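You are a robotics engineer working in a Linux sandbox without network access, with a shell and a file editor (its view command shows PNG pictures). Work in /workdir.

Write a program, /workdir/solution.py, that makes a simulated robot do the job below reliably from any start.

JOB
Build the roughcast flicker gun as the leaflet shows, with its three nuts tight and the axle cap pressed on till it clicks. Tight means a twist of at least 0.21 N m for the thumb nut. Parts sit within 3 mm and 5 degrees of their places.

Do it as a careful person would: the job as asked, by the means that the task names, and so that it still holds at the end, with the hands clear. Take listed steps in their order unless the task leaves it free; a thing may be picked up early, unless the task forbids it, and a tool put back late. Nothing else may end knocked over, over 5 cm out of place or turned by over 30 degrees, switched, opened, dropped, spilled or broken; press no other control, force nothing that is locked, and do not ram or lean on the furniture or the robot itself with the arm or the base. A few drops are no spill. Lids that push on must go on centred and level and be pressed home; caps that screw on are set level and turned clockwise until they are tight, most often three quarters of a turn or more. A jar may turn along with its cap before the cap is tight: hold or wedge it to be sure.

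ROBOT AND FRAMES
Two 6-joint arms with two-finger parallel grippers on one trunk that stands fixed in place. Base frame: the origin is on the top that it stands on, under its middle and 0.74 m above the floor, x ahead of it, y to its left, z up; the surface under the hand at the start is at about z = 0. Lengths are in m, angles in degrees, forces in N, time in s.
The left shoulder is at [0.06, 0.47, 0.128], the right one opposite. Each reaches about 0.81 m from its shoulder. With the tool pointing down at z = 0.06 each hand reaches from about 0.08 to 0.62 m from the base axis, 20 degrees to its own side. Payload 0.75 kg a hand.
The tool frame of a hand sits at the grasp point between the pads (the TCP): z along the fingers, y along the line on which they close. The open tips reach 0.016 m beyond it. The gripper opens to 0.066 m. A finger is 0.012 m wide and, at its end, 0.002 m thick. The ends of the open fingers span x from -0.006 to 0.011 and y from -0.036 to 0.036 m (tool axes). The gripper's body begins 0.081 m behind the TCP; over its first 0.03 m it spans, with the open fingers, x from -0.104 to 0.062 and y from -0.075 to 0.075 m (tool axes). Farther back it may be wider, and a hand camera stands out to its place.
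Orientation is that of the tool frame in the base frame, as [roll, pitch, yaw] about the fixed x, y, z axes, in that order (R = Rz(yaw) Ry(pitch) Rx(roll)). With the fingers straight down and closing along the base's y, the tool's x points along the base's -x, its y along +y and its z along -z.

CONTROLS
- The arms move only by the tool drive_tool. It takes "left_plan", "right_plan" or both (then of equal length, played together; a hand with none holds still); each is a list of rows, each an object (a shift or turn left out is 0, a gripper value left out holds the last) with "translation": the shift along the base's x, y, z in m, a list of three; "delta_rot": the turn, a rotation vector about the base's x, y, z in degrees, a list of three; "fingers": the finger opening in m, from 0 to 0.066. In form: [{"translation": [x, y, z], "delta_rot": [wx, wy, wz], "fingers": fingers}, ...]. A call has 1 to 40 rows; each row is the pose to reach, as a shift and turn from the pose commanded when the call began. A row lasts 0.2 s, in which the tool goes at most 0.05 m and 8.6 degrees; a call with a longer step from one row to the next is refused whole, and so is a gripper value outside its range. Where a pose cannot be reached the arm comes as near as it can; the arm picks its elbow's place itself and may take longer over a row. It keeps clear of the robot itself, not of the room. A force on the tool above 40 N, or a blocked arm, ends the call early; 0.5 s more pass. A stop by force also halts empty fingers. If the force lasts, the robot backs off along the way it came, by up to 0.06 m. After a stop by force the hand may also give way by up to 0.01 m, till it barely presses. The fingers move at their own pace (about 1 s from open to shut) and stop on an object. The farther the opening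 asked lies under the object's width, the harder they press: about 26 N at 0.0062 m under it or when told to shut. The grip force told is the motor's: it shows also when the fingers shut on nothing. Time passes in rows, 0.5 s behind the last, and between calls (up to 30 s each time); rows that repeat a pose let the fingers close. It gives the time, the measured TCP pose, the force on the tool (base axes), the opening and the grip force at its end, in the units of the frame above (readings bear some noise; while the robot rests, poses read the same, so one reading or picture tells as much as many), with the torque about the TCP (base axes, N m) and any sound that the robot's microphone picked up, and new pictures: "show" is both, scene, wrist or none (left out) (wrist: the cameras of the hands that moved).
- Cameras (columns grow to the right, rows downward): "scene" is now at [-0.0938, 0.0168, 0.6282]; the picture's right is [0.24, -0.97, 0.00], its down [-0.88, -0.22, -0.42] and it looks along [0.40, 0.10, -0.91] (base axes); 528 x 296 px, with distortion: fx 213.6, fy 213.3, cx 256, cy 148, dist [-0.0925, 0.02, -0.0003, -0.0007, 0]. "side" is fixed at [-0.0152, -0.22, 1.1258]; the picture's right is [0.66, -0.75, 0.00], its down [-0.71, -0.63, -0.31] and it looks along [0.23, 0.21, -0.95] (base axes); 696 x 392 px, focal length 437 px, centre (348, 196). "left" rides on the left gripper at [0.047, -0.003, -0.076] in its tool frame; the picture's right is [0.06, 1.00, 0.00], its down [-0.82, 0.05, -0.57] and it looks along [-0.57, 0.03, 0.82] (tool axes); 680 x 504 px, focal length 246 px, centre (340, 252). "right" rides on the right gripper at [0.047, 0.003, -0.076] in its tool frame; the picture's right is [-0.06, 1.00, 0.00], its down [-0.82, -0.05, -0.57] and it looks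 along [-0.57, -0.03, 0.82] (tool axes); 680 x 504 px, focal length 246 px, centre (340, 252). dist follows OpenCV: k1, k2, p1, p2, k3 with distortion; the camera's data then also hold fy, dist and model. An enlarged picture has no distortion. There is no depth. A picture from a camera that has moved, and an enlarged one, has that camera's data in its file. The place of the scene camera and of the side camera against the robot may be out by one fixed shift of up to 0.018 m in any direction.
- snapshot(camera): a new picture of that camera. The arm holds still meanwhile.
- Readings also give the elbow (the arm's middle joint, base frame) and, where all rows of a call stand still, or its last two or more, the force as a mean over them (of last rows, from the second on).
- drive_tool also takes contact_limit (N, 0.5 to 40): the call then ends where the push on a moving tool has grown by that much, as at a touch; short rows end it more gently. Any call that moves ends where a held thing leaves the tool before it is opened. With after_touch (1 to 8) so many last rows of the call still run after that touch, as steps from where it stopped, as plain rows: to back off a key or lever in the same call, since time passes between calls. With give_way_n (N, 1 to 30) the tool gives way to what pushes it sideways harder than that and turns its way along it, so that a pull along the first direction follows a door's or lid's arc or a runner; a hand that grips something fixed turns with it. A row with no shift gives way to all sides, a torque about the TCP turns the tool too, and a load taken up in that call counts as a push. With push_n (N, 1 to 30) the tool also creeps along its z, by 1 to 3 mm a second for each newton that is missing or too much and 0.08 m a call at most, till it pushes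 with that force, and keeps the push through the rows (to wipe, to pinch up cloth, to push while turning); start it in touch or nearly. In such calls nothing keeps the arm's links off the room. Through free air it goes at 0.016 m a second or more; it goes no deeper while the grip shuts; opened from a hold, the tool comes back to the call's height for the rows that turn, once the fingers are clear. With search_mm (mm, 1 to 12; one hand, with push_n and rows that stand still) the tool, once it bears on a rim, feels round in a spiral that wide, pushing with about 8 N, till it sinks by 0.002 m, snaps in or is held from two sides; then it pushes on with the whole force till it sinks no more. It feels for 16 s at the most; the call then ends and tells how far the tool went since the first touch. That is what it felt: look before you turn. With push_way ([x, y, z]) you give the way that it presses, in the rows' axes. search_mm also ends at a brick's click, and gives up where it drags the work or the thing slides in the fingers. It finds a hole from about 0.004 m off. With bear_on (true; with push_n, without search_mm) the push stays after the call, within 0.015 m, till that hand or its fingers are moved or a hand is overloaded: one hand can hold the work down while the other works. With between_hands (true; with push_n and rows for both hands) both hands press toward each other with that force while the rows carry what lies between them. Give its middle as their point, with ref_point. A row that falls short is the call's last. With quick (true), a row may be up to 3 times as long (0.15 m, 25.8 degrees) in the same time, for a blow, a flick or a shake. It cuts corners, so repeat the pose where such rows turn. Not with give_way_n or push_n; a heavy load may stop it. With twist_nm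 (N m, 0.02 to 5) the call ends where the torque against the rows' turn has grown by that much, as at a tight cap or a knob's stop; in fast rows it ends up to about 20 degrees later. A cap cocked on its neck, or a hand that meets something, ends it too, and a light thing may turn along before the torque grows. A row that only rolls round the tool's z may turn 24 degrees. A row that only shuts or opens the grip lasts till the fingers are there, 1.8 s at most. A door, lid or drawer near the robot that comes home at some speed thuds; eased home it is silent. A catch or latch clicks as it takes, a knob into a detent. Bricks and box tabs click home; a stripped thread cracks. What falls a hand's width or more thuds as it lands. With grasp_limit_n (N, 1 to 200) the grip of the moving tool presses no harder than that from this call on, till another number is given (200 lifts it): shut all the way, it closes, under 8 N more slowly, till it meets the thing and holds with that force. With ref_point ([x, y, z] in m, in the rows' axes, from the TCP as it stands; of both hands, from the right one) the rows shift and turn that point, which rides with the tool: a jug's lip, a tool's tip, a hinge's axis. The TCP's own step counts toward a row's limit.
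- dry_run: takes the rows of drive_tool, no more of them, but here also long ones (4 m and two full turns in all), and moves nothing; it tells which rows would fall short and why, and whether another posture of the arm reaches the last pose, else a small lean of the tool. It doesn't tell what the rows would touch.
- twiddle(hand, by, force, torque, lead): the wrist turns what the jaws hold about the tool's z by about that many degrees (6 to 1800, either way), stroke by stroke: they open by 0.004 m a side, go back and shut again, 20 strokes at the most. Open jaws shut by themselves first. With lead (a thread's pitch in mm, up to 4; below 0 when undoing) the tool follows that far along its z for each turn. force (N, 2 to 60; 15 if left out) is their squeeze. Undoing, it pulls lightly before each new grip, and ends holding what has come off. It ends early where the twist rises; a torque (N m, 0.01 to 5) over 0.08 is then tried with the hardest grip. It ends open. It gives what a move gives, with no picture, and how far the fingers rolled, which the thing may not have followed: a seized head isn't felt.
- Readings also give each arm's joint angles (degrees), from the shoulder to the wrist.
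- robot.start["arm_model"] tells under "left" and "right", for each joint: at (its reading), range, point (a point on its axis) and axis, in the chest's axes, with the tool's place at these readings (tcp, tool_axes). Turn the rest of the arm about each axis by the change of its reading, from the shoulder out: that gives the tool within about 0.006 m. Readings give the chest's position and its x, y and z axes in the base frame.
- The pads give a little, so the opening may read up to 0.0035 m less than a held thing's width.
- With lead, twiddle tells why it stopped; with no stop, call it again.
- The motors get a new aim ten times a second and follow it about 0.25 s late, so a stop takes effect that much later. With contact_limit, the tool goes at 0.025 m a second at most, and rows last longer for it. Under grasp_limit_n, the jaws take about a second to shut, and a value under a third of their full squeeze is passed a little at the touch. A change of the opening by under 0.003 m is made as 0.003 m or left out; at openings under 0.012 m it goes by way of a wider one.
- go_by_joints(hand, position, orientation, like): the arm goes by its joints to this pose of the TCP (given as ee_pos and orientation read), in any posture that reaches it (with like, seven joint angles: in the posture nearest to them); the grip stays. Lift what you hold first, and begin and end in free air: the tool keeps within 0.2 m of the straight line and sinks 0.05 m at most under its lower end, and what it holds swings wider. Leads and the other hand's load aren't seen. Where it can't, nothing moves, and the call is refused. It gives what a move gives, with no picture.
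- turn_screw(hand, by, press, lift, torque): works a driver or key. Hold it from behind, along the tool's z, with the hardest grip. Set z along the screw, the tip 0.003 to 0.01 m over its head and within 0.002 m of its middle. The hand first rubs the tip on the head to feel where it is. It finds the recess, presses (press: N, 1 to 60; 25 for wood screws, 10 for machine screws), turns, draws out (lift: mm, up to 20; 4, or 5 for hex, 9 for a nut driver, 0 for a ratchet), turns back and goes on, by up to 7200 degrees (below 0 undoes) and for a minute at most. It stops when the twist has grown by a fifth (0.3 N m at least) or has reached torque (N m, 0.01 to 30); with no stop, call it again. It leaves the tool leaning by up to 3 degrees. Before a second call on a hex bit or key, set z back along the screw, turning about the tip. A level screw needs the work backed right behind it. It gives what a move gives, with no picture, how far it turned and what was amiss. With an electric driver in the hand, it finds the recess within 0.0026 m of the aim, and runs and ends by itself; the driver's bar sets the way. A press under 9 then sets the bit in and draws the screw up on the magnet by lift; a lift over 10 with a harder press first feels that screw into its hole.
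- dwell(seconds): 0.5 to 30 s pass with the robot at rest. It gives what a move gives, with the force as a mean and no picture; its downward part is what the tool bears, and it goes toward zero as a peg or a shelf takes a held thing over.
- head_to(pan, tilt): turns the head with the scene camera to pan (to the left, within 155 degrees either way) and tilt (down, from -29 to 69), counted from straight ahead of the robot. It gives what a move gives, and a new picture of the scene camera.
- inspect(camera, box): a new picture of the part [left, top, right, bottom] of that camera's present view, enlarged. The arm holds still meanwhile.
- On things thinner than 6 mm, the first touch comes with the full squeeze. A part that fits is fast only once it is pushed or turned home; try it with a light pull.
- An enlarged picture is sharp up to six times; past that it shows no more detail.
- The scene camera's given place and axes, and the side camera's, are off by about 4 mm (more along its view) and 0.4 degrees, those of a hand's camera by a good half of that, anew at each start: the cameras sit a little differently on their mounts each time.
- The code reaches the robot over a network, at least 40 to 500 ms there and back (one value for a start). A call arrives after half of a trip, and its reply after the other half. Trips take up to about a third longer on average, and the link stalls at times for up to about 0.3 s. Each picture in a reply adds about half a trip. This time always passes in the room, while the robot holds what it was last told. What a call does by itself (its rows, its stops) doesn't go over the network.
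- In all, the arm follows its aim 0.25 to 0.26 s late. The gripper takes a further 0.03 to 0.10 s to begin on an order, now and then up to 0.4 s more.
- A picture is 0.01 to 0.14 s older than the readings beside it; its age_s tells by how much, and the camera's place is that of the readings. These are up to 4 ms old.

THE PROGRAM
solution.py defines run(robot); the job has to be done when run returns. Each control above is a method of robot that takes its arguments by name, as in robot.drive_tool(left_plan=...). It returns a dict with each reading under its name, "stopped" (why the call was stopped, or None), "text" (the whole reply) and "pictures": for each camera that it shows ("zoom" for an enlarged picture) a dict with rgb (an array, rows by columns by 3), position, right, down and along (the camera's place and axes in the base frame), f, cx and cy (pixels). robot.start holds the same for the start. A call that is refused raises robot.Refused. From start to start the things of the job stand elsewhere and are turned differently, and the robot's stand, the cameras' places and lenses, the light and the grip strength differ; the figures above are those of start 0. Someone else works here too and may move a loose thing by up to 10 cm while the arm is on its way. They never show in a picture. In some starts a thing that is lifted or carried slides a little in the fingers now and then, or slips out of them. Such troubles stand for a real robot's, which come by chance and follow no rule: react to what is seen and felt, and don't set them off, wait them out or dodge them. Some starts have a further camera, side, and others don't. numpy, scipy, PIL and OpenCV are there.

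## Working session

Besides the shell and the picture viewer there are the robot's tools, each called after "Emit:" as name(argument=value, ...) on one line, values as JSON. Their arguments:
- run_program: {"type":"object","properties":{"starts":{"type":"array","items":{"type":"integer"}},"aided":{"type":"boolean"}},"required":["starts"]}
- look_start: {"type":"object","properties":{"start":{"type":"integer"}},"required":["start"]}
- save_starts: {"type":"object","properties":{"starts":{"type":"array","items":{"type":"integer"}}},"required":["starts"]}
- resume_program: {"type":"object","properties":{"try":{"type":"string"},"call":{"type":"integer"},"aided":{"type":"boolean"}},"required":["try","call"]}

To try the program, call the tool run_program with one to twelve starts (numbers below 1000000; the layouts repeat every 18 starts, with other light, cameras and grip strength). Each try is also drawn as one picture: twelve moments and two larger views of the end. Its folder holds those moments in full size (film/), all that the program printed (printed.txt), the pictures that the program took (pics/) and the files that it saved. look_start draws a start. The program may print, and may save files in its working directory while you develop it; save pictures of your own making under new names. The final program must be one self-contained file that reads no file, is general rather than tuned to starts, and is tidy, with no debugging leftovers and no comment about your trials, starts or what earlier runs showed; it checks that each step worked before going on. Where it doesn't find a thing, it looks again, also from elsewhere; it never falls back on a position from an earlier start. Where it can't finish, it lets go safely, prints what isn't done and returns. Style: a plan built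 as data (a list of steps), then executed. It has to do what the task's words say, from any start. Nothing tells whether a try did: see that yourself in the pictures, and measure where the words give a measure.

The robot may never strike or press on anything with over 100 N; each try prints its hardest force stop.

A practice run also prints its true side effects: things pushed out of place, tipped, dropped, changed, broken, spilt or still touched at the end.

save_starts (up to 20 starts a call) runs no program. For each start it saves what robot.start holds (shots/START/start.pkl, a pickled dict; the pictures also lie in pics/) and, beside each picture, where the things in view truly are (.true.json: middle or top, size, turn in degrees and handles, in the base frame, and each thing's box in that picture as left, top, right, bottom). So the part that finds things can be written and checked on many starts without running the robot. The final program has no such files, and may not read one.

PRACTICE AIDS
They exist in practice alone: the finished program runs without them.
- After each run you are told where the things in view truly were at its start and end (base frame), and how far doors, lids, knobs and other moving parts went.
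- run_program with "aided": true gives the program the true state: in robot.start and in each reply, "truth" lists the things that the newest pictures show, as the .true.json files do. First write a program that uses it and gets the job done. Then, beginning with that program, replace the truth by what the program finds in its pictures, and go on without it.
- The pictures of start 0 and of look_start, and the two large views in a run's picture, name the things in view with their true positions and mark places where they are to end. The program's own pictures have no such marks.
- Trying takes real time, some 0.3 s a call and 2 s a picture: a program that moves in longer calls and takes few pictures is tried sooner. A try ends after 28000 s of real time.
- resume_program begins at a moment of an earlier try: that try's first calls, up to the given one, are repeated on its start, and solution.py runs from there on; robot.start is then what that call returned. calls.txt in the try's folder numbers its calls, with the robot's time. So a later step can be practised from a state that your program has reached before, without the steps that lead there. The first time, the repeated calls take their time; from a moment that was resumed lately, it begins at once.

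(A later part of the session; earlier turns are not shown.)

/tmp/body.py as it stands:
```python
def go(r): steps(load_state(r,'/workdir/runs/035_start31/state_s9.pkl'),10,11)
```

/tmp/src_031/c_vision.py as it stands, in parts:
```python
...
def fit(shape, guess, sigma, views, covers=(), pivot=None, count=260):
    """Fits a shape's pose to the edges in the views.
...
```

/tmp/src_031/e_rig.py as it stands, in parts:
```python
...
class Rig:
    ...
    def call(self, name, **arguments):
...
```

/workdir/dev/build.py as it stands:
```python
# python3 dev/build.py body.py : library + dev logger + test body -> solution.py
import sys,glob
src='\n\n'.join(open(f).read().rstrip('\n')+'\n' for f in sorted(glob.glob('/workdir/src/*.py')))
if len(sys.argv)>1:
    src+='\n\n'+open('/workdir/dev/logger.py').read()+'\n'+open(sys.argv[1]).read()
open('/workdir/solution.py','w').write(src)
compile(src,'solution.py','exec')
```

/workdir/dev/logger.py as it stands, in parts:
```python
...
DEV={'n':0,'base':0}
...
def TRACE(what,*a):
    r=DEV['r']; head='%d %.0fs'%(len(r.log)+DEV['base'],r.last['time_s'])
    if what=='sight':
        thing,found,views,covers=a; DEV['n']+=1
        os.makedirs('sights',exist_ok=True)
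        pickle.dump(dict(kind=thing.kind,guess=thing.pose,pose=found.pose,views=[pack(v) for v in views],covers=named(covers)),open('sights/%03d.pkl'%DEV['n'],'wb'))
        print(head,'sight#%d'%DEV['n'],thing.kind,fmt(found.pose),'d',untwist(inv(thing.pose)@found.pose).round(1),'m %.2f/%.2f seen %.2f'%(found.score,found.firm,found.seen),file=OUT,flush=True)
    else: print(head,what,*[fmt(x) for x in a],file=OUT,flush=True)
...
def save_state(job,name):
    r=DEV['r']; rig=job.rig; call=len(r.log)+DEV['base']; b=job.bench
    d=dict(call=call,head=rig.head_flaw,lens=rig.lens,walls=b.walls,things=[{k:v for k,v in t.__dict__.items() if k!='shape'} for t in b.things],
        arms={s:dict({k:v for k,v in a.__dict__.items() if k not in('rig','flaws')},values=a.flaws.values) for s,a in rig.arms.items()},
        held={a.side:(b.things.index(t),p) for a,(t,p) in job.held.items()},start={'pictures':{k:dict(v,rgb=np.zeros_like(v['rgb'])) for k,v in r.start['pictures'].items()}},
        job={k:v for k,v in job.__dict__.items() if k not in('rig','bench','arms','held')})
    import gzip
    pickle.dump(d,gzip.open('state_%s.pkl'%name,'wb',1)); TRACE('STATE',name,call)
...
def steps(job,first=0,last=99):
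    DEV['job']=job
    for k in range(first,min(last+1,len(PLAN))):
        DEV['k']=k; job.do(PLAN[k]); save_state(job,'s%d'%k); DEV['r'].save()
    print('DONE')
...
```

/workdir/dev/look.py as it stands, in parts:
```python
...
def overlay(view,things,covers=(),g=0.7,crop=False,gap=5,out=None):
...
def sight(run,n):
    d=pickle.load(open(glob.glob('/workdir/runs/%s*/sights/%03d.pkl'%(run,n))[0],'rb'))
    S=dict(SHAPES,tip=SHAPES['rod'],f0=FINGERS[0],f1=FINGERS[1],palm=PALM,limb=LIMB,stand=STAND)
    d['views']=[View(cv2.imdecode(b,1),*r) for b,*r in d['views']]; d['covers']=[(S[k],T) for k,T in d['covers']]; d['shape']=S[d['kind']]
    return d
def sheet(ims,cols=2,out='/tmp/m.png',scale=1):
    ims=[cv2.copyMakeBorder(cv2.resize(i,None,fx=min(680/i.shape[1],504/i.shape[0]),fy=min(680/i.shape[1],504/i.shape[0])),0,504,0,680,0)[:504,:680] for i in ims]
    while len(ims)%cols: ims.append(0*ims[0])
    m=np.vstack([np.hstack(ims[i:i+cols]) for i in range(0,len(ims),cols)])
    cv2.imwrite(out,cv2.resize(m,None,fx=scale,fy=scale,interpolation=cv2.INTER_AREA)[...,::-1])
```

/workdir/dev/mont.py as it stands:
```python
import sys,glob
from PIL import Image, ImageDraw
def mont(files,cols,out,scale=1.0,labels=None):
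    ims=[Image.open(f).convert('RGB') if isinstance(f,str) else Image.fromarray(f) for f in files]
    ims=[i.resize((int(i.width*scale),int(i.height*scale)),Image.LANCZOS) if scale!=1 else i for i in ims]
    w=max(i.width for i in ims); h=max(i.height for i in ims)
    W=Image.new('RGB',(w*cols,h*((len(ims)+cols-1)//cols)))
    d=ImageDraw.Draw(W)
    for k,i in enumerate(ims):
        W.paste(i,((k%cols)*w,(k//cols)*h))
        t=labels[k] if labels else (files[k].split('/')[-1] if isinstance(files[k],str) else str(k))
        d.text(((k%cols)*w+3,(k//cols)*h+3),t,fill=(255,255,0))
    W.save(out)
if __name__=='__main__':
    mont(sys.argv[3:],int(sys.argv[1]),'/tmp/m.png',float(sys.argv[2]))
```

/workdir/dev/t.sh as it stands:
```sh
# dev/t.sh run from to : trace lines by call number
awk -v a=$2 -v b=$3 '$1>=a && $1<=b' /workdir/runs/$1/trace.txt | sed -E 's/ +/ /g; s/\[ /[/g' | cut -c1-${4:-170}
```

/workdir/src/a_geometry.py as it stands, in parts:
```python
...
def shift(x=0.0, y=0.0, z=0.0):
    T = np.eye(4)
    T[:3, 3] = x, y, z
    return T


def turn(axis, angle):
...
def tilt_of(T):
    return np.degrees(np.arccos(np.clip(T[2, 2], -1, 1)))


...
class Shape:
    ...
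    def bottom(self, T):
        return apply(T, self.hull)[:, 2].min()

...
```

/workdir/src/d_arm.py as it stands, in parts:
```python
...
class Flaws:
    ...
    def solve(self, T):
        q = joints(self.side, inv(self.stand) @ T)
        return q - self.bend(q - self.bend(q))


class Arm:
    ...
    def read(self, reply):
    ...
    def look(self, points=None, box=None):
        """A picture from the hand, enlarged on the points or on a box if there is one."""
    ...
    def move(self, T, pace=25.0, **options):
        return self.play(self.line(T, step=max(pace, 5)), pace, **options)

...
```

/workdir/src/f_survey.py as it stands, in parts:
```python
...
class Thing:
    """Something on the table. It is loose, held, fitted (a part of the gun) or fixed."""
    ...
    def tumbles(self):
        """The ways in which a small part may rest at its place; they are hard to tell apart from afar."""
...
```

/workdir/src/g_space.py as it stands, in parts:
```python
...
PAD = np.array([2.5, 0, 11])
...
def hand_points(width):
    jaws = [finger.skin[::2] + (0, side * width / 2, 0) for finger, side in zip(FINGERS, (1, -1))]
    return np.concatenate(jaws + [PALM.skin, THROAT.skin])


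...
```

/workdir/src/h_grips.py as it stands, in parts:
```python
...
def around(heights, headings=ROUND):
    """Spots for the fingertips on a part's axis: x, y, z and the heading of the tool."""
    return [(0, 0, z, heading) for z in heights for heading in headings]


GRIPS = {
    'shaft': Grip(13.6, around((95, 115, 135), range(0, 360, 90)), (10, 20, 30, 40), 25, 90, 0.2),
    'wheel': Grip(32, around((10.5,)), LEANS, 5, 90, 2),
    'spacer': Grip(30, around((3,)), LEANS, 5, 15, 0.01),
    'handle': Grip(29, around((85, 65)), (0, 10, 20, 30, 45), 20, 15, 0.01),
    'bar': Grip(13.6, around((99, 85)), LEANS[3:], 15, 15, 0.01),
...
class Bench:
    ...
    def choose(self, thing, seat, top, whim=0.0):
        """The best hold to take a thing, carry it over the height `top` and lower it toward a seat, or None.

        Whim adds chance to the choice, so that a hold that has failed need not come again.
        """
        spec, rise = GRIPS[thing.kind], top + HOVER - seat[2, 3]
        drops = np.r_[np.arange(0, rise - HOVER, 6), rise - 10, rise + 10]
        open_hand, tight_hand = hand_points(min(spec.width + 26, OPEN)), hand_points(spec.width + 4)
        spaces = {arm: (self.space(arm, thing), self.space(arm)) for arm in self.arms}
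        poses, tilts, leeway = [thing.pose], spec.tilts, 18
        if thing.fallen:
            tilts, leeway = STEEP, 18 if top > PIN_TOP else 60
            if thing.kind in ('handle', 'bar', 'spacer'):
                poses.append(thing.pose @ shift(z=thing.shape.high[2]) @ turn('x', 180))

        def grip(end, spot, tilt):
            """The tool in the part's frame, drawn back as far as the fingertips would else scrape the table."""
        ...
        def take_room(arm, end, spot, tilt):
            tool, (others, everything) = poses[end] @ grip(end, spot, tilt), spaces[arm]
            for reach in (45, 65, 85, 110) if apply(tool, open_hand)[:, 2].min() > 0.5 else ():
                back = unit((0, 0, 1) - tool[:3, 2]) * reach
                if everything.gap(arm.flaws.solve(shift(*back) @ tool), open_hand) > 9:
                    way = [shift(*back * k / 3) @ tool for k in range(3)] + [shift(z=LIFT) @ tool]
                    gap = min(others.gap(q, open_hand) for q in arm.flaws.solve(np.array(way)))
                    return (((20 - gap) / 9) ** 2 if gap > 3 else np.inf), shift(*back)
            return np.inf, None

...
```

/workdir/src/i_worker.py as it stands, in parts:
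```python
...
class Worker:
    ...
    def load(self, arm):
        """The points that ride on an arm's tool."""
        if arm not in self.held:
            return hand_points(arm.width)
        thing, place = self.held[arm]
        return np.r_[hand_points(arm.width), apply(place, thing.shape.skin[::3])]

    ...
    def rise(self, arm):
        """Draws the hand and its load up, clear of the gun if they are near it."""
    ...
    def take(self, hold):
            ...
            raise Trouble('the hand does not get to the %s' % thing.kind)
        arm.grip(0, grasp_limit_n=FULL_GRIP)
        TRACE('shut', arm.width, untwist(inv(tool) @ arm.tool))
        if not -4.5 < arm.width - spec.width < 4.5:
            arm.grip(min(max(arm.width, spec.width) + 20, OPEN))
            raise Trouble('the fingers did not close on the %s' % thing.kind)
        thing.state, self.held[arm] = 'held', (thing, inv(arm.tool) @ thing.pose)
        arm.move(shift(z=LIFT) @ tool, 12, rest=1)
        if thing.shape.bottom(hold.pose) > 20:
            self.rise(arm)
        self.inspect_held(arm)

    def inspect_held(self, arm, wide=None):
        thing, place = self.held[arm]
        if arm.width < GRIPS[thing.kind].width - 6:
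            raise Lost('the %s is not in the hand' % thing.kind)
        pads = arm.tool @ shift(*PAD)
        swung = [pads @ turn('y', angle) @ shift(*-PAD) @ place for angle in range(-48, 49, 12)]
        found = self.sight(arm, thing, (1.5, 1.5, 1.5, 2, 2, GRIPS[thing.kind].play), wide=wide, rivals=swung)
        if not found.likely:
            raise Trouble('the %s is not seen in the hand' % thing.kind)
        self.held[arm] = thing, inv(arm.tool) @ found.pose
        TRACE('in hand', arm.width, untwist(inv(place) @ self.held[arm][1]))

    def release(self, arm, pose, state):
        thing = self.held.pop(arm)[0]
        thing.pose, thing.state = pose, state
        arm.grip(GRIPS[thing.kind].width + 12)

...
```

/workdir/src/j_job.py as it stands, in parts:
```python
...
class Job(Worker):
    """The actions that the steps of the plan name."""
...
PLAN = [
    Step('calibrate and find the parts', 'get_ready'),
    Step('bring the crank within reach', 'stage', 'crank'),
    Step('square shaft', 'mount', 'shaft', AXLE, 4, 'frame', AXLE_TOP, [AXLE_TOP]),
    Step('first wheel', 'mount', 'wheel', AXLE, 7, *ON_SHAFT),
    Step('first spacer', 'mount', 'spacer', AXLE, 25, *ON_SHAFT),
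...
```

```bash
cd /workdir && python3 - <<'E'
def rep(a,b):
    global s
    assert s.count(a)==1,a
    s=s.replace(a,b)
p='src/i_worker.py'; s=open(p).read()
rep("if arm.width < GRIPS[thing.kind].width - 6:","if arm.width < 0.6 * GRIPS[thing.kind].width - 2:")
rep('''        swung = [pads @ turn('y', angle) @ shift(*-PAD) @ place for angle in range(-48, 49, 12)]
''','''        slid = [pads @ turn('y', angle) @ shift(*-PAD) @ place for angle in range(-48, 49, 12)]
        slid += [shift(z=-sunk) @ arm.tool @ place for sunk in (10, 20, 30) if thing.shape.high[2] > 2 * sunk]
''')
rep("wide=wide, rivals=swung)","wide=wide, rivals=slid)")
rep('''        if thing.shape.bottom(hold.pose) > 20:
            self.rise(arm)
        self.inspect_held(arm)
''','''        if thing.shape.bottom(hold.pose) > 20:
            self.rise(arm)
        try:
            self.inspect_held(arm)
        except Trouble:
            if thing.shape.bottom(hold.pose) < 10 and arm.width > 0.5 * spec.width:
                arm.move(tool, 6, free=False, contact_limit=12)
                self.release(arm, found.pose, 'loose')
            raise
''')
open(p,'w').write(s)
p='src/h_grips.py'; s=open(p).read()
rep("around((85, 65))","around((76, 60))")
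rep('''                    gap = min(others.gap(q, open_hand) for q in arm.flaws.solve(np.array(way)))
''','''                    way = arm.flaws.solve(np.array(way))
                    gap = min(others.gap(way[0], closing_hand) + 1, *(others.gap(q, open_hand) for q in way))
''')
rep('''        spaces = {arm''','''        closing_hand = np.concatenate([hand_points(spec.width + spare) for spare in (0, 9, 18)])
        spaces = {arm''')
open(p,'w').write(s)
E
sed -n 1,40p src/a_geometry.py; cat /tmp/t6.py
```

```text
"""Builds the roughcast flicker gun. Lengths are in mm and angles in degrees; poses are 4x4 matrices."""
import contextlib
import functools
import itertools
from collections import namedtuple

import cv2
import numpy as np
from numpy.linalg import inv, norm
from scipy.optimize import least_squares
from scipy.spatial import ConvexHull, cKDTree
from scipy.spatial.transform import Rotation

cv2.setNumThreads(1)


class Trouble(Exception):
    """A step did not come out as it should."""


class Lost(Trouble):
    """A part is no longer in the hand."""


class Moved(Trouble):
    """A part is seen to lie otherwise than was thought."""


# ---------------------------------------------------------------- geometry

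def shift(x=0.0, y=0.0, z=0.0):
    T = np.eye(4)
    T[:3, 3] = x, y, z
    return T


def turn(axis, angle):
    i, j = {'x': (1, 2), 'y': (2, 0), 'z': (0, 1)}[axis]
    T = np.eye(4)
    T[i, i] = T[j, j] = np.cos(np.radians(angle))
exec(open('/workdir/dev/sets.py').read())
dry()
def TRACE(w,*a):
    if w=='==': out.append('%s%s%.1f'%(a[0].split()[-1][:2],a[1][0].upper(),a[2]))
    if w in('detour','search'): out.append(fmt(('detour',)+a))
    if w=='press': job.rig.heard='snap' if DEV['kind']=='cap' and job.held=={} else ''
for st in map(int,sys.argv[1:]):
    j,o,ts=scene(st); out=[]; t0=time.time()
    job=Job.__new__(Job); job.rig=Rig.__new__(Rig); job.rig.arms=j.rig.arms; job.arms=list(j.rig.arms.values()); job.held={}; job.whim=0; job.clicked=False
    job.rig.robot=Fake(); job.rig.robot.start={'pictures':{s:dict(rgb=np.zeros((504,680,3),np.uint8),f=246,cx=340,cy=252) for s in SHOULDER}}
    for a in job.arms: a.rig=job.rig; a.q=a.goal=job.rig.rest(a.side); a.width=66
    t=tints(o) if 0 else None
    things=[Thing(*x) for x in pickle.load(open('/tmp/things%d.pkl'%st,'rb'))]
    for u in seeded(ts):
        if not any(t.kind==u.kind and norm((t.pose-u.pose)[:2,3])<70 for t in things) and sum(t.kind==u.kind for t in things)<LOOKS[u.kind].count: things.append(u)
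    d=pickle.load(open(folder(st)+'/state_cal.pkl','rb')); job.rig.lens=d['lens']; job.rig.head_flaw=d['head']
    Arm.overview=lambda s:None
    def survey(v,things,c):
        out.append('S'); 
        if out.count('S')==3: things.append(Thing('cap',upright(500,-300)))
    job.bench=Bench(job.arms,things,(760,700))
    try:
        for step in PLAN[1:]:
            t=time.time(); job.do(step)
            if time.time()-t>8: out.append('[%.0fs]'%(time.time()-t))
    except Trouble as e: out.append('FAILED %s'%e)
    print(st,'%.0fs'%(time.time()-t0),*out,flush=True)
```

```bash
cd /workdir && cat > dev/drop.py <<'E'
GROUPS=[('shaft','spacer','plate','cap'),('bar','wheel','nut','crank'),('handle','hood','nut','cap')]
def go(r):
    seed=int(abs(r.start['left_ee_pos'][0])*1e4+abs(r.start['right_ee_pos'][1])*1e4+r.start['pictures']['left']['rgb'].sum())
    rng=np.random.default_rng(seed); todo=set(GROUPS[seed%3]); job=Job(r); call=job.rig.call
    def hooked(name,**kw):
        for arm,(thing,_) in job.held.items():
            rows=kw.get(arm.side+'_plan')
            if rows and len(rows)>=12 and thing.kind in todo and PLAN[DEV['k']].action=='mount' and np.linalg.norm(rows[-1]['translation'])>0.12:
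                k=int(rng.integers(0,0.35*len(rows))); todo.remove(thing.kind)
                rows[k]['fingers']=(arm.width+12)/1000; rows[k+5]['fingers']=0.0
                TRACE('TROUBLE (test drop)',thing.kind,k,len(rows))
        return call(name,**kw)
    job.rig.call=hooked
    steps(job)
E
sed -i "s/rig=job.rig; call=len(r.log)/rig=job.rig; call=len(r.log)/" dev/logger.py; python3 dev/build.py dev/drop.py
```

```text
(no output)
```

Emit:
run_program(starts=[50,51,52,53,54,55,56,57,58], aided=true)

```text
start 50: the program ran to its end; ended at 1576 s after 911 calls; force stops 0; side effects: none; picture: runs/039_start50/film.png
truly, at the start (base frame, m): flicker gun frame middle [0.354, 0.034, 0.085], turned -92.0 degrees; square shaft middle [0.315, 0.46, 0.092], turned -90.0 degrees; spring comb wheel middle [0.272, 0.214, 0.009], turned -83.0 degrees; nylon spacer middle [0.413, -0.371, 0.006], turned 134.0 degrees; spring comb wheel middle [0.137, 0.195, 0.009], turned 96.0 degrees; nylon spacer middle [0.335, -0.336, 0.006], turned -168.0 degrees; spring comb wheel middle [0.265, -0.139, 0.009], turned -93.0 degrees; nylon spacer middle [0.485, -0.468, 0.006], turned -172.0 degrees; spring comb wheel middle [0.142, -0.293, 0.009], turned 130.0 degrees; flicker bar middle [0.38, 0.46, 0.07], turned -90.0 degrees; wooden carrying handle middle [0.478, 0.449, 0.07], turned 80.0 degrees; curved hood middle [0.423, -0.195, 0.056], turned -87.0 degrees; upper side plate middle [0.439, 0.29, 0.013], turned -90.0 degrees; crank middle [0.491, 0.049, 0.025], turned -89.0 degrees; thumb nut middle [0.189, -0.05, 0.007], turned -9.0 degrees; thumb nut middle [0.284, 0.331, 0.007], turned 108.0 degrees
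truly, at the end (base frame, m): flicker gun frame middle [0.354, 0.034, 0.085], turned -92.0 degrees; square shaft middle [0.35, 0.028, 0.082], turned 175.0 degrees; spring comb wheel middle [0.35, 0.028, 0.016], turned -94.0 degrees; nylon spacer middle [0.35, 0.029, 0.061], turned 151.0 degrees; spring comb wheel middle [0.35, 0.029, 0.046], turned 85.0 degrees; nylon spacer middle [0.349, 0.029, 0.091], turned 130.0 degrees; spring comb wheel middle [0.35, 0.029, 0.076], turned -92.0 degrees; nylon spacer middle [0.35, 0.029, 0.031], turned -125.0 degrees; spring comb wheel middle [0.35, 0.029, 0.106], turned -2.0 degrees; flicker bar middle [0.36, -0.03, 0.06], turned -167.0 degrees; wooden carrying handle middle [0.427, 0.111, 0.06], turned 45.0 degrees; curved hood middle [0.348, 0.018, 0.06], turned -92.0 degrees; upper side plate middle [0.353, 0.035, 0.13], turned -92.0 degrees; crank middle [0.141, 0.06, 0.025], turned -137.0 degrees; thumb nut middle [0.189, -0.05, 0.007], turned -9.0 degrees; thumb nut middle [0.416, 0.125, 0.134], turned 165.0 degrees
handle: the handle is not on its seat
hood: the hood is not seen in the hand
set on the first nut: the left hand lost what it held
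set on the first nut: the nut is not on its seat
tighten the first nut: the fingers did not close on the nut
tighten the first nut: the fingers did not close on the nut
tighten the first nut: the fingers did not close on the nut
tighten the first nut: the fingers did not close on the nut
tighten the first nut: the fingers did not close on the nut
tighten the first nut: the fingers did not close on the nut
tighten the first nut: the fingers did not close on the nut
tighten the first nut: the fingers did not close on the nut
step 15 Trouble('it failed 8 times')
wall 2211 cpu 444 calls 911

start 51: the program ran to its end; ended at 1640 s after 916 calls; force stops 0; side effects: none; picture: runs/039_start51/film.png
truly, at the start (base frame, m): flicker gun frame middle [0.341, 0.043, 0.085], turned -84.0 degrees; square shaft middle [0.315, 0.46, 0.092], turned -90.0 degrees; spring comb wheel middle [0.262, 0.242, 0.009], turned -91.0 degrees; nylon spacer middle [0.47, -0.399, 0.006], turned -111.0 degrees; spring comb wheel middle [0.065, 0.315, 0.009], turned 92.0 degrees; nylon spacer middle [0.148, -0.144, 0.006], turned 126.0 degrees; spring comb wheel middle [0.254, -0.14, 0.009], turned -82.0 degrees; nylon spacer middle [0.098, -0.275, 0.006], turned 105.0 degrees; spring comb wheel middle [0.316, -0.457, 0.009], turned -5.0 degrees; flicker bar middle [0.38, 0.46, 0.07], turned -90.0 degrees; wooden carrying handle middle [0.563, 0.36, 0.056], turned -178.0 degrees; curved hood middle [0.426, -0.259, 0.056], turned -97.0 degrees; upper side plate middle [0.423, 0.281, 0.013], turned -91.0 degrees; crank middle [0.485, -0.007, 0.025], turned -90.0 degrees; thumb nut middle [0.192, 0.085, 0.007], turned -107.0 degrees; thumb nut middle [0.166,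 0.218, 0.007], turned 22.0 degrees
truly, at the end (base frame, m): flicker gun frame middle [0.341, 0.044, 0.085], turned -84.0 degrees; square shaft middle [0.338, 0.038, 0.082], turned -174.0 degrees; spring comb wheel middle [0.338, 0.038, 0.016], turned -83.0 degrees; nylon spacer middle [0.338, 0.039, 0.061], turned -80.0 degrees; spring comb wheel middle [0.338, 0.039, 0.106], turned -84.0 degrees; nylon spacer middle [0.338, 0.039, 0.031], turned 170.0 degrees; spring comb wheel middle [0.339, 0.039, 0.046], turned -83.0 degrees; nylon spacer middle [0.338, 0.039, 0.091], turned -24.0 degrees; spring comb wheel middle [0.339, 0.039, 0.076], turned 96.0 degrees; flicker bar middle [0.357, -0.019, 0.06], turned -159.0 degrees; wooden carrying handle middle [0.403, 0.131, 0.06], turned 149.0 degrees; curved hood middle [0.337, 0.028, 0.06], turned -84.0 degrees; upper side plate middle [0.34, 0.045, 0.13], turned -84.0 degrees; crank middle [0.342, 0.007, 0.167], turned -84.0 degrees; thumb nut middle [0.411, 0.027, 0.128], turned -134.0 degrees; thumb nut middle [0.403, 0.131, 0.128], turned 107.0 degrees
hood: the hood is not seen in the hand
set on the first nut: the nut is not on its seat
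axle cap: the cap is not on its seat
DONE
wall 2302 cpu 416 calls 916

start 52: the program ran to its end; ended at 2124 s after 1245 calls; force stops 0; side effects: none; picture: runs/039_start52/film.png
truly, at the start (base frame, m): flicker gun frame middle [0.337, 0.031, 0.085], turned -91.0 degrees; square shaft middle [0.315, 0.46, 0.092], turned -90.0 degrees; spring comb wheel middle [0.101, 0.137, 0.009], turned 18.0 degrees; nylon spacer middle [0.3, -0.174, 0.006], turned -85.0 degrees; spring comb wheel middle [0.257, 0.29, 0.009], turned 82.0 degrees; nylon spacer middle [0.433, -0.274, 0.006], turned 94.0 degrees; spring comb wheel middle [0.119, -0.147, 0.009], turned 9.0 degrees; nylon spacer middle [0.233, -0.111, 0.006], turned -21.0 degrees; spring comb wheel middle [0.288, -0.315, 0.009], turned 128.0 degrees; flicker bar middle [0.38, 0.46, 0.07], turned -90.0 degrees; wooden carrying handle middle [0.531, 0.483, 0.056], turned 34.0 degrees; curved hood middle [0.563, -0.359, 0.056], turned 87.0 degrees; upper side plate middle [0.439, 0.29, 0.013], turned -90.0 degrees; crank middle [0.468, -0.057, 0.025], turned -101.0 degrees; thumb nut middle [0.356, -0.137, 0.007], turned 117.0 degrees; thumb nut middle [0.161, -0.01, 0.007], turned 43.0 degrees
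truly, at the end (base frame, m): flicker gun frame middle [0.336, 0.032, 0.085], turned -90.0 degrees; square shaft middle [0.332, 0.027, 0.082], turned 179.0 degrees; spring comb wheel middle [0.332, 0.026, 0.046], turned -1.0 degrees; nylon spacer middle [0.332, 0.027, 0.061], turned -88.0 degrees; spring comb wheel middle [0.332, 0.026, 0.016], turned 89.0 degrees; spring comb wheel middle [0.333, 0.027, 0.076], turned -1.0 degrees; nylon spacer middle [0.332, 0.026, 0.091], turned 39.0 degrees; spring comb wheel middle [0.332, 0.027, 0.106], turned -91.0 degrees; flicker bar middle [0.344, -0.033, 0.06], turned -169.0 degrees; wooden carrying handle middle [0.408, 0.111, 0.06], turned 170.0 degrees; curved hood middle [0.331, 0.017, 0.06], turned -90.0 degrees; upper side plate middle [0.336, 0.032, 0.13], turned -91.0 degrees; crank middle [0.331, -0.005, 0.167], turned -91.0 degrees; thumb nut middle [0.258, -0.053, 0.128], turned -38.0 degrees; thumb nut middle [0.408, 0.111, 0.128], turned -174.0 degrees; thumb nut middle [0.403, 0.007, 0.128], turned -9.0 degrees
square shaft: the left hand lost what it held
handle: the handle is not on its seat
handle: the left hand lost what it held
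hood: the hood is not where it was
set on the first nut: the nut is not on its seat
axle cap: the cap is not on its seat
axle cap: the cap has moved
DONE
wall 3017 cpu 715 calls 1245

start 53: the program ran to its end; ended at 1705 s after 921 calls; force stops 0; side effects: none; picture: runs/039_start53/film.png
truly, at the start (base frame, m): flicker gun frame middle [0.34, 0.039, 0.085], turned -93.0 degrees; square shaft middle [0.315, 0.46, 0.092], turned -90.0 degrees; spring comb wheel middle [0.262, 0.257, 0.009], turned -91.0 degrees; nylon spacer middle [0.191, -0.186, 0.006], turned -14.0 degrees; spring comb wheel middle [0.215, 0.454, 0.009], turned -163.0 degrees; nylon spacer middle [0.168, -0.381, 0.006], turned 103.0 degrees; spring comb wheel middle [0.292, -0.138, 0.009], turned -98.0 degrees; nylon spacer middle [0.398, -0.151, 0.006], turned 125.0 degrees; spring comb wheel middle [0.265, -0.27, 0.009], turned -90.0 degrees; flicker bar middle [0.38, 0.46, 0.07], turned -90.0 degrees; wooden carrying handle middle [0.341, 0.534, 0.056], turned -57.0 degrees; curved hood middle [0.538, -0.419, 0.056], turned -106.0 degrees; upper side plate middle [0.433, 0.284, 0.013], turned -92.0 degrees; crank middle [0.478, 0.076, 0.025], turned -98.0 degrees; thumb nut middle [0.111, 0.025, 0.007], turned -159.0 degrees; thumb nut middle [0.142, 0.187, 0.007], turned -18.0 degrees
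truly, at the end (base frame, m): flicker gun frame middle [0.339, 0.039, 0.085], turned -92.0 degrees; square shaft middle [0.334, 0.034, 0.082], turned 177.0 degrees; spring comb wheel middle [0.334, 0.034, 0.016], turned -93.0 degrees; nylon spacer middle [0.334, 0.034, 0.061], turned -118.0 degrees; spring comb wheel middle [0.335, 0.034, 0.106], turned -93.0 degrees; nylon spacer middle [0.335, 0.035, 0.091], turned -95.0 degrees; spring comb wheel middle [0.334, 0.034, 0.046], turned -92.0 degrees; nylon spacer middle [0.335, 0.035, 0.031], turned 133.0 degrees; spring comb wheel middle [0.334, 0.034, 0.076], turned 177.0 degrees; flicker bar middle [0.344, -0.026, 0.06], turned -168.0 degrees; wooden carrying handle middle [0.414, 0.116, 0.06], turned -83.0 degrees; curved hood middle [0.333, 0.023, 0.06], turned -93.0 degrees; upper side plate middle [0.339, 0.039, 0.13], turned -92.0 degrees; crank middle [0.333, 0.003, 0.167], turned -93.0 degrees; thumb nut middle [0.405, 0.012, 0.128], turned -105.0 degrees; thumb nut middle [0.413, 0.116, 0.128], turned -168.0 degrees
handle: the handle is not on its seat
hood: the hood is not seen in the hand
set on the first nut: the nut is not on its seat
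axle cap: the cap is not on its seat
DONE
wall 2374 cpu 450 calls 921

start 54: the program ran to its end; ended at 1034 s after 512 calls; force stops 0; side effects: none; picture: runs/039_start54/film.png
truly, at the start (base frame, m): flicker gun frame middle [0.3, 0.055, 0.085], turned -80.0 degrees; square shaft middle [0.265, 0.46, 0.092], turned -90.0 degrees; spring comb wheel middle [0.014, 0.123, 0.009], turned -3.0 degrees; nylon spacer middle [0.026, -0.197, 0.006], turned 177.0 degrees; spring comb wheel middle [0.18, 0.32, 0.009], turned -14.0 degrees; nylon spacer middle [0.353, -0.371, 0.006], turned 126.0 degrees; spring comb wheel middle [0.115, -0.074, 0.009], turned 174.0 degrees; nylon spacer middle [0.609, -0.384, 0.006], turned 81.0 degrees; spring comb wheel middle [0.219, -0.25, 0.009], turned -98.0 degrees; flicker bar middle [0.33, 0.46, 0.07], turned -90.0 degrees; wooden carrying handle middle [0.378, 0.436, 0.07], turned 104.0 degrees; curved hood middle [0.379, -0.23, 0.056], turned -90.0 degrees; upper side plate middle [0.38, 0.294, 0.013], turned -94.0 degrees; crank middle [0.439, 0.008, 0.025], turned -86.0 degrees; thumb nut middle [0.146, 0.095, 0.007], turned 65.0 degrees; thumb nut middle [0.236, -0.146, 0.007], turned -145.0 degrees
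truly, at the end (base frame, m): flicker gun frame middle [0.3, 0.055, 0.085], turned -80.0 degrees; square shaft middle [0.297, 0.05, 0.082], turned -171.0 degrees; spring comb wheel middle [0.297, 0.05, 0.046], turned 99.0 degrees; nylon spacer middle [0.297, 0.05, 0.091], turned 52.0 degrees; spring comb wheel middle [0.297, 0.05, 0.076], turned 99.0 degrees; nylon spacer middle [0.297, 0.05, 0.061], turned 61.0 degrees; spring comb wheel middle [0.297, 0.05, 0.016], turned -171.0 degrees; nylon spacer middle [0.297, 0.05, 0.031], turned -4.0 degrees; spring comb wheel middle [0.297, 0.05, 0.106], turned -80.0 degrees; flicker bar middle [0.341, 0.525, 0.015], turned 158.0 degrees; wooden carrying handle middle [0.356, 0.146, 0.06], turned 63.0 degrees; curved hood middle [0.379, -0.23, 0.056], turned -90.0 degrees; upper side plate middle [0.38, 0.294, 0.013], turned -94.0 degrees; crank middle [0.185, 0.177, 0.025], turned -36.0 degrees; thumb nut middle [0.146, 0.095, 0.007], turned 65.0 degrees; thumb nut middle [0.236, -0.146, 0.007], turned -145.0 degrees
first spacer: the spacer is not seen in the hand
second wheel: the wheel is not on its seat
flicker bar: the bar is not on its seat
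flicker bar: there is no way to take it
flicker bar: there is no way to take it
flicker bar: there is no way to take it
flicker bar: there is no way to take it
flicker bar: there is no way to take it
flicker bar: there is no way to take it
flicker bar: there is no way to take it
step 11 Trouble('it failed 8 times')
wall 4597 cpu 2778 calls 512

start 55: the program ran to its end; ended at 1652 s after 996 calls; force stops 0; side effects: none; picture: runs/039_start55/film.png
truly, at the start (base frame, m): flicker gun frame middle [0.363, 0.04, 0.085], turned -88.0 degrees; square shaft middle [0.315, 0.46, 0.092], turned -90.0 degrees; spring comb wheel middle [0.258, 0.217, 0.009], turned -96.0 degrees; nylon spacer middle [0.124, -0.203, 0.006], turned 155.0 degrees; spring comb wheel middle [0.246, 0.35, 0.009], turned 165.0 degrees; nylon spacer middle [0.429, -0.234, 0.006], turned 82.0 degrees; spring comb wheel middle [0.185, -0.096, 0.009], turned -103.0 degrees; nylon spacer middle [0.39, -0.335, 0.006], turned -120.0 degrees; spring comb wheel middle [0.257, -0.243, 0.009], turned 72.0 degrees; flicker bar middle [0.38, 0.46, 0.07], turned -90.0 degrees; wooden carrying handle middle [0.356, 0.526, 0.056], turned 104.0 degrees; curved hood middle [0.544, -0.375, 0.056], turned -94.0 degrees; upper side plate middle [0.423, 0.304, 0.013], turned -90.0 degrees; crank middle [0.489, 0.078, 0.025], turned -93.0 degrees; thumb nut middle [0.151, 0.197, 0.007], turned -74.0 degrees; thumb nut middle [0.221, 0.07, 0.007], turned 148.0 degrees
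truly, at the end (base frame, m): flicker gun frame middle [0.361, 0.049, 0.085], turned -83.0 degrees; square shaft middle [0.358, 0.044, 0.082], turned -174.0 degrees; spring comb wheel middle [0.359, 0.044, 0.046], turned -83.0 degrees; nylon spacer middle [0.358, 0.043, 0.031], turned -166.0 degrees; spring comb wheel middle [0.358, 0.044, 0.076], turned -174.0 degrees; nylon spacer middle [0.359, 0.044, 0.061], turned 112.0 degrees; spring comb wheel middle [0.358, 0.044, 0.016], turned -84.0 degrees; nylon spacer middle [0.358, 0.044, 0.091], turned -98.0 degrees; spring comb wheel middle [0.358, 0.044, 0.106], turned 97.0 degrees; wooden carrying handle middle [0.423, 0.137, 0.06], turned 76.0 degrees; curved hood middle [0.358, 0.033, 0.06], turned -83.0 degrees; upper side plate middle [0.361, 0.049, 0.13], turned -84.0 degrees; crank middle [0.362, 0.012, 0.167], turned -84.0 degrees; thumb nut middle [0.423, 0.136, 0.128], turned -66.0 degrees; thumb nut middle [0.431, 0.033, 0.128], turned 141.0 degrees; thumb nut middle [0.294, -0.045, 0.128], turned -18.0 degrees
handle: the handle is not on its seat
hood: the hood is not seen in the hand
hood: no free way for the right arm
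set on the first nut: the nut is not on its seat
tighten the second nut: the nut slid out of the fingers
axle cap: the cap is not on its seat
DONE
wall 2403 cpu 454 calls 996

start 56: the program ran to its end; ended at 1513 s after 1009 calls; force stops 0; side effects: none; picture: runs/039_start56/film.png
truly, at the start (base frame, m): flicker gun frame middle [0.342, 0.035, 0.085], turned -88.0 degrees; square shaft middle [0.315, 0.46, 0.092], turned -90.0 degrees; spring comb wheel middle [0.318, 0.218, 0.009], turned -99.0 degrees; nylon spacer middle [0.101, -0.015, 0.006], turned 160.0 degrees; spring comb wheel middle [0.184, 0.29, 0.009], turned -104.0 degrees; nylon spacer middle [0.072, -0.26, 0.006], turned 67.0 degrees; spring comb wheel middle [0.244, -0.142, 0.009], turned -93.0 degrees; nylon spacer middle [0.47, -0.435, 0.006], turned -68.0 degrees; spring comb wheel middle [0.268, -0.323, 0.009], turned -88.0 degrees; flicker bar middle [0.38, 0.46, 0.07], turned -90.0 degrees; wooden carrying handle middle [0.427, 0.54, 0.056], turned -144.0 degrees; curved hood middle [0.423, -0.281, 0.056], turned -84.0 degrees; upper side plate middle [0.558, 0.365, 0.013], turned -105.0 degrees; crank middle [0.481, 0.072, 0.025], turned -83.0 degrees; thumb nut middle [0.112, 0.144, 0.007], turned 163.0 degrees; thumb nut middle [0.12, 0.085, 0.007], turned 92.0 degrees
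truly, at the end (base frame, m): flicker gun frame middle [0.341, 0.035, 0.085], turned -88.0 degrees; square shaft middle [0.338, 0.03, 0.082], turned -178.0 degrees; spring comb wheel middle [0.338, 0.03, 0.016], turned -88.0 degrees; nylon spacer middle [0.338, 0.03, 0.091], turned 12.0 degrees; spring comb wheel middle [0.338, 0.03, 0.046], turned 2.0 degrees; nylon spacer middle [0.338, 0.031, 0.031], turned 126.0 degrees; nylon spacer middle [0.338, 0.03, 0.061], turned -65.0 degrees; spring comb wheel middle [0.337, 0.03, 0.106], turned 2.0 degrees; flicker bar middle [0.352, -0.029, 0.06], turned -163.0 degrees; wooden carrying handle middle [0.41, 0.118, 0.06], turned 82.0 degrees; curved hood middle [0.337, 0.019, 0.06], turned -88.0 degrees; upper side plate middle [0.341, 0.035, 0.13], turned -88.0 degrees; crank middle [0.339, -0.002, 0.168], turned -88.0 degrees; thumb nut middle [0.409, 0.013, 0.128], turned 111.0 degrees; thumb nut middle [0.409, 0.117, 0.128], turned 4.0 degrees; thumb nut middle [0.267, -0.053, 0.128], turned 91.0 degrees
square shaft: the shaft is not on its seat
first spacer: the spacer is not on its seat
upper plate: the plate is not on its seat
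axle cap: the cap is not on its seat
DONE
wall 2331 cpu 411 calls 1009

start 57: the program ran to its end; ended at 2505 s after 1284 calls; force stops 0; side effects: none; picture: runs/039_start57/film.png
truly, at the start (base frame, m): flicker gun frame middle [0.342, 0.025, 0.085], turned -85.0 degrees; square shaft middle [0.315, 0.46, 0.092], turned -90.0 degrees; spring comb wheel middle [0.258, 0.214, 0.009], turned -94.0 degrees; nylon spacer middle [0.131, -0.364, 0.006], turned -49.0 degrees; spring comb wheel middle [0.226, 0.354, 0.009], turned -82.0 degrees; nylon spacer middle [0.292, -0.444, 0.006], turned -7.0 degrees; spring comb wheel middle [0.157, -0.123, 0.009], turned -13.0 degrees; nylon spacer middle [0.569, -0.319, 0.006], turned -82.0 degrees; spring comb wheel middle [0.174, -0.258, 0.009], turned 95.0 degrees; flicker bar middle [0.38, 0.46, 0.07], turned -90.0 degrees; wooden carrying handle middle [0.373, 0.503, 0.056], turned -58.0 degrees; curved hood middle [0.398, -0.268, 0.056], turned 76.0 degrees; upper side plate middle [0.439, 0.291, 0.013], turned -90.0 degrees; crank middle [0.492, 0.026, 0.025], turned -98.0 degrees; thumb nut middle [0.173, 0.082, 0.007], turned -8.0 degrees; thumb nut middle [0.163, 0.176, 0.007], turned 97.0 degrees
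truly, at the end (base frame, m): flicker gun frame middle [0.337, 0.024, 0.085], turned -83.0 degrees; square shaft middle [0.334, 0.018, 0.082], turned -174.0 degrees; spring comb wheel middle [0.334, 0.018, 0.016], turned -84.0 degrees; nylon spacer middle [0.334, 0.019, 0.061], turned 95.0 degrees; spring comb wheel middle [0.334, 0.019, 0.076], turned -83.0 degrees; nylon spacer middle [0.334, 0.018, 0.031], turned -62.0 degrees; spring comb wheel middle [0.334, 0.018, 0.046], turned 6.0 degrees; nylon spacer middle [0.334, 0.019, 0.091], turned -32.0 degrees; spring comb wheel middle [0.334, 0.019, 0.106], turned 96.0 degrees; flicker bar middle [0.353, -0.04, 0.06], turned 1.0 degrees; wooden carrying handle middle [0.398, 0.111, 0.06], turned 164.0 degrees; curved hood middle [0.334, 0.007, 0.06], turned -83.0 degrees; upper side plate middle [0.337, 0.024, 0.13], turned -83.0 degrees; crank middle [0.338, -0.014, 0.167], turned -84.0 degrees; thumb nut middle [0.398, 0.111, 0.128], turned -10.0 degrees; thumb nut middle [0.407, 0.007, 0.128], turned -38.0 degrees
first wheel: the wheel is not on its seat
flicker bar: the bar is not on its seat
flicker bar: the bar is not where it was
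flicker bar: no bar is to be seen
flicker bar: the bar has moved
set on the first nut: the nut is not on its seat
crank: the crank is not on its seat
DONE
wall 3132 cpu 727 calls 1284

start 58: the program ran to its end; ended at 1639 s after 1104 calls; force stops 0; side effects: none; picture: runs/039_start58/film.png
truly, at the start (base frame, m): flicker gun frame middle [0.343, 0.041, 0.085], turned -93.0 degrees; square shaft middle [0.315, 0.46, 0.092], turned -90.0 degrees; spring comb wheel middle [0.265, 0.22, 0.009], turned -90.0 degrees; nylon spacer middle [0.284, -0.311, 0.006], turned -5.0 degrees; spring comb wheel middle [0.204, 0.359, 0.009], turned -31.0 degrees; nylon spacer middle [0.429, -0.371, 0.006], turned 31.0 degrees; spring comb wheel middle [0.245, -0.151, 0.009], turned -87.0 degrees; nylon spacer middle [0.603, -0.287, 0.006], turned -96.0 degrees; spring comb wheel middle [0.172, -0.273, 0.009], turned 86.0 degrees; flicker bar middle [0.38, 0.46, 0.07], turned -90.0 degrees; wooden carrying handle middle [0.573, 0.292, 0.056], turned 170.0 degrees; curved hood middle [0.425, -0.237, 0.056], turned -86.0 degrees; upper side plate middle [0.439, 0.29, 0.013], turned -90.0 degrees; crank middle [0.485, -0.055, 0.025], turned -95.0 degrees; thumb nut middle [0.176, 0.094, 0.007], turned 0.0 degrees; thumb nut middle [0.155, 0.037, 0.007], turned -144.0 degrees
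truly, at the end (base frame, m): flicker gun frame middle [0.347, 0.05, 0.085], turned -91.0 degrees; square shaft middle [0.343, 0.045, 0.082], turned 175.0 degrees; spring comb wheel middle [0.343, 0.045, 0.016], turned -94.0 degrees; nylon spacer middle [0.343, 0.045, 0.031], turned 54.0 degrees; spring comb wheel middle [0.344, 0.045, 0.106], turned 86.0 degrees; nylon spacer middle [0.343, 0.045, 0.061], turned -68.0 degrees; spring comb wheel middle [0.343, 0.045, 0.046], turned -92.0 degrees; nylon spacer middle [0.343, 0.045, 0.091], turned -51.0 degrees; spring comb wheel middle [0.343, 0.045, 0.076], turned 87.0 degrees; flicker bar middle [0.355, -0.014, 0.06], turned 174.0 degrees; curved hood middle [0.341, 0.035, 0.06], turned -91.0 degrees; upper side plate middle [0.346, 0.05, 0.13], turned -91.0 degrees; crank middle [0.341, 0.013, 0.167], turned -95.0 degrees; thumb nut middle [0.269, -0.035, 0.128], turned 31.0 degrees; thumb nut middle [0.419, 0.129, 0.128], turned -167.0 degrees; thumb nut middle [0.414, 0.025, 0.128], turned 102.0 degrees
square shaft: the shaft is not on its seat
first spacer: the spacer is not on its seat
hood: the right hand lost what it held
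upper plate: the plate is not on its seat
axle cap: the cap is not on its seat
DONE
wall 2505 cpu 464 calls 1104
```

```bash
cd /workdir; for d in runs/039_*; do echo "== $d $(tail -n 1 $d/trace.txt | cut -c1-40)"; grep "test drop" $d/trace.txt | awk '{printf "%s:%s ",$1,$6}'; echo; done
```

```text
== runs/039_start50 911 1576s STATE crash 911
350:handle 460:hood 593:nut 
== runs/039_start51 916 1640s STATE s23 916
346:hood 440:nut 856:cap 
== runs/039_start52 1245 2124s STATE s23 1245
315:handle 493:hood 617:nut 1127:cap 
== runs/039_start53 921 1705s STATE s23 921
273:handle 391:hood 485:nut 857:cap 
== runs/039_start54 512 817s STATE crash 512
211:wheel 409:bar 
== runs/039_start55 996 1652s STATE s23 996
286:handle 382:hood 481:nut 932:cap 
== runs/039_start56 1009 1513s STATE s23 1009
83:shaft 182:spacer 464:plate 933:cap 
== runs/039_start57 1284 2504s STATE s23 1284
130:wheel 412:bar 789:nut 1188:crank 
== runs/039_start58 1104 1639s STATE s23 1104
83:shaft 186:spacer 515:plate 1031:cap 
```

```bash
cd /workdir && dev/t.sh 039_start50 590 690 150 | grep -v "in hand\|frame\|plate <" | head -32; python3 - <<'E'
import pickle
s,log=pickle.load(open('/workdir/runs/039_start50/log.pkl','rb'))
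last=None
for i in range(585,700):
    x=[([round(x*1000) for x in t['centre']],t.get('tilt')) for t in log[i][3].get('truth') or [] if 'nut' in t['name'] and t['centre'][1]>0.1]
    if x and x!=last and log[i][0]=='inspect': print(i+1,x,end='; '); last=x
E
```

```text
592 1135s sight#102 nut <283.6 326.2 53.8 y-10.1 t1.1> d [-0.5 0.7 -0.4 0.1 -0.4 0.5] m 0.70/0.61 seen 0.98
593 1135s TROUBLE (test drop) nut 3 24
599 1146s sight#104 nut <421.9 112.5 129.0 y59.2 t0.1> d [-0.6 1. -0. -0. -0. 0.7] m 0.19/0.16 seen 0.94
599 1146s seated set on the first nut (1.14 0.05) 0.35
617 1153s survey#106 gone new (nut <271.0 310.1 -0.0 y-5.3 t0.0>) missing []
617 1153s TROUBLE set on the first nut the nut is not on its seat
634 1153s survey#108 gone new missing []
634 1153s == set on the first nut left 0.20 <271.0 310.1 -0.0 y-5.3 t0.0> <0.6 -2.4 19.0 y0.0 t180.0> -240 0.00
638 1186s sight#109 nut <273.2 312.6 -3.6 y-8.5 t0.2> d [2. 2.7 -3.6 0.1 0.1 -3.2] m 0.51/0.48 seen 0.99
640 1194s at grip [0.42 1.03 -0.59] [0.42 1.03 -0.59 0.06 0.19 -0.28]
641 1196s shut 25.30 [0.37 2.44 -0.45 -0.02 -0.36 -0.09]
644 1198s sight#110 nut <276.3 314.1 45.8 y-1.3 t0.4> d [1.9 1.8 -0.8 -0.4 -0.3 7.5] m 0.59/0.51 seen 0.92
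648 1206s sight#112 nut <422.8 92.2 159.9 y28.6 t0.5> d [0. 0.1 0.1 0.1 -0.2 0.1] m 0.67/0.58 seen 0.93
649 1206s sight#113 rod <423.5 111.4 -0.1 y-91.5 t0.0> d [1.1 0.5 -0.1 -0. -0. -0. ] m 0.73/0.68 seen 0.73
651 1211s above [1.13 1.28 6.64 -0.05 0.01 0.03]
652 1213s peck [1.83 0.67 -3.78 -0.41 -0.34 0.04] [7.5 -7.7 0.9]
653 1214s down [2.12 0.63 3.96 -0.71 -0.38 0.07] [6.8 -5.9 3.7] None
657 1217s sight#114 nut <422.9 113.4 126.3 y29.1 t0.0> d [0.4 2.1 -2.7 -0. 0. 0.6] m 0.18/0.17 seen 0.95
657 1217s seated set on the first nut (3.46 0.03) 0.35
675 1223s survey#116 gone new missing ['nut']
675 1223s STATE s14 675
683 1263s sight#117 nut <432.8 115.7 124.8 y14.7 t0.1> d [10.2 -0.7 -4.2 0.1 0. -13.8] m 0.22/0.20 seen 0.97
684 1266s regrip [-1.85 -3.77 2.14] 0.12
685 1268s regrip [-0.84 -2.39 -0.23] 0.33
686 1269s regrip [-1.21 1.63 -0.44] 0.21
689 1278s TROUBLE tighten the first nut the fingers did not close on the nut
586 [([287, 327, 7], 0)]; 592 [([288, 326, 61], 1)]; 593 [([289, 326, 61], 1)]; 599 [([278, 313, 7], 180)]; 644 [([281, 314, 57], 180)]; 645 [([281, 314, 57], 179)]; 657 [([438, 120, 134], 90)]; 692 [([434, 120, 134], 90)]; 
```

```bash
cd /workdir && cat > dev/slips.py <<'E'
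import pickle,sys,numpy as np
for run in sys.argv[1:]:
    s,log=pickle.load(open(run+'/log.pkl','rb'))
    for i,(n,_,kw,r,_) in enumerate(log):
        if 'left the tool' in (r.get('stopped') or ''):
            side='left' if 'left_plan' in kw else 'right'
            j=max(k for k in range(i) if 'grasp_limit_n' in log[k][2]); g=log[j][3]
            print(run[-11:],i+1,'w%.0f'%(g[side+'_width']*1000),'dt %.1f'%(r['time_s']-g['time_s']),'moved',np.round((np.array(r[side+'_ee_pos'])-g[side+'_ee_pos'])*1000),r['stopped'][:18],len(kw[side+'_plan']),r.get('heard') or '')
E
python3 dev/slips.py runs/03[1589]_start*; cat > /tmp/a.py <<'E'
exec(open('/workdir/dev/look.py').read())
d=sight('039_start50',109); t=Thing('nut',d['guess']); ims=[overlay(d['views'][1],[(d['shape'],d['pose'])],d['covers'],gap=9)]
for pose in t.tumbles()[:2]:
    for spread in (3,3,3,6,6,8),(1,1,1,1.5,1.5,4):
        o=fit(t.shape,pose,spread,d['views'],d['covers']); pose=o.pose; print(o.score,o.firm,pose[:3,3],tilt_of(pose))
ims.append(overlay(d['views'][1],[(d['shape'],pose)],d['covers'],gap=9)); sheet(ims,2,scale=0.7)
E
python3 /tmp/a.py
```

```text
031_start24 397 w25 dt 2.0 moved [ 1. -3. 56.] stopped in row 6 ( 6 
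031_start27 431 w12 dt 1.6 moved [ 1.  0. 41.] stopped in row 5 ( 6 
031_start28 512 w27 dt 10.5 moved [10.  1. -2.] stopped in row 39  39 
035_start34 780 w27 dt 17.9 moved [3. 4. 1.] stopped in row 7 ( 7 
038_start38 152 w30 dt 2.4 moved [ 1.  0. 49.] stopped in row 5 ( 6 
038_start39 125 w31 dt 9.0 moved [ 34. -44.  90.] stopped in row 4 ( 21 
038_start40 412 w25 dt 2.2 moved [ 0.  0. 54.] stopped in row 6 ( 6 
038_start42 212 w30 dt 9.3 moved [-44.  80. 163.] stopped in row 6 ( 23 
038_start49 294 w30 dt 13.2 moved [-1. -5. 54.] stopped in row 1 ( 34 
039_start50 562 w27 dt 2.4 moved [ 3. -1. 53.] stopped in row 6 ( 6 
039_start52 80 w14 dt 2.3 moved [-1. -0. 50.] stopped in row 6 ( 6 
039_start52 367 w28 dt 9.6 moved [-128.  -55.  108.] stopped in row 7 ( 18 
039_start55 726 w27 dt 16.3 moved [17.  2.  4.] stopped in row 7 ( 7 
039_start58 453 w3 dt 2.0 moved [ 1.  2. 47.] stopped in row 5 ( 6 
0.4945500416465707 0.4704300739263948 [273.27 312.48  -3.83] 0.1306605715814911
0.494134356141111 0.47102629010634406 [273.27 312.48  -3.85] 0.14356315373600959
0.12004972280018383 0.09614379428361897 [279.64 306.51  13.39] 176.82351499095796
0.29694713556161384 0.24770404175717503 [273.88 310.76  11.04] 177.48168303189794
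```

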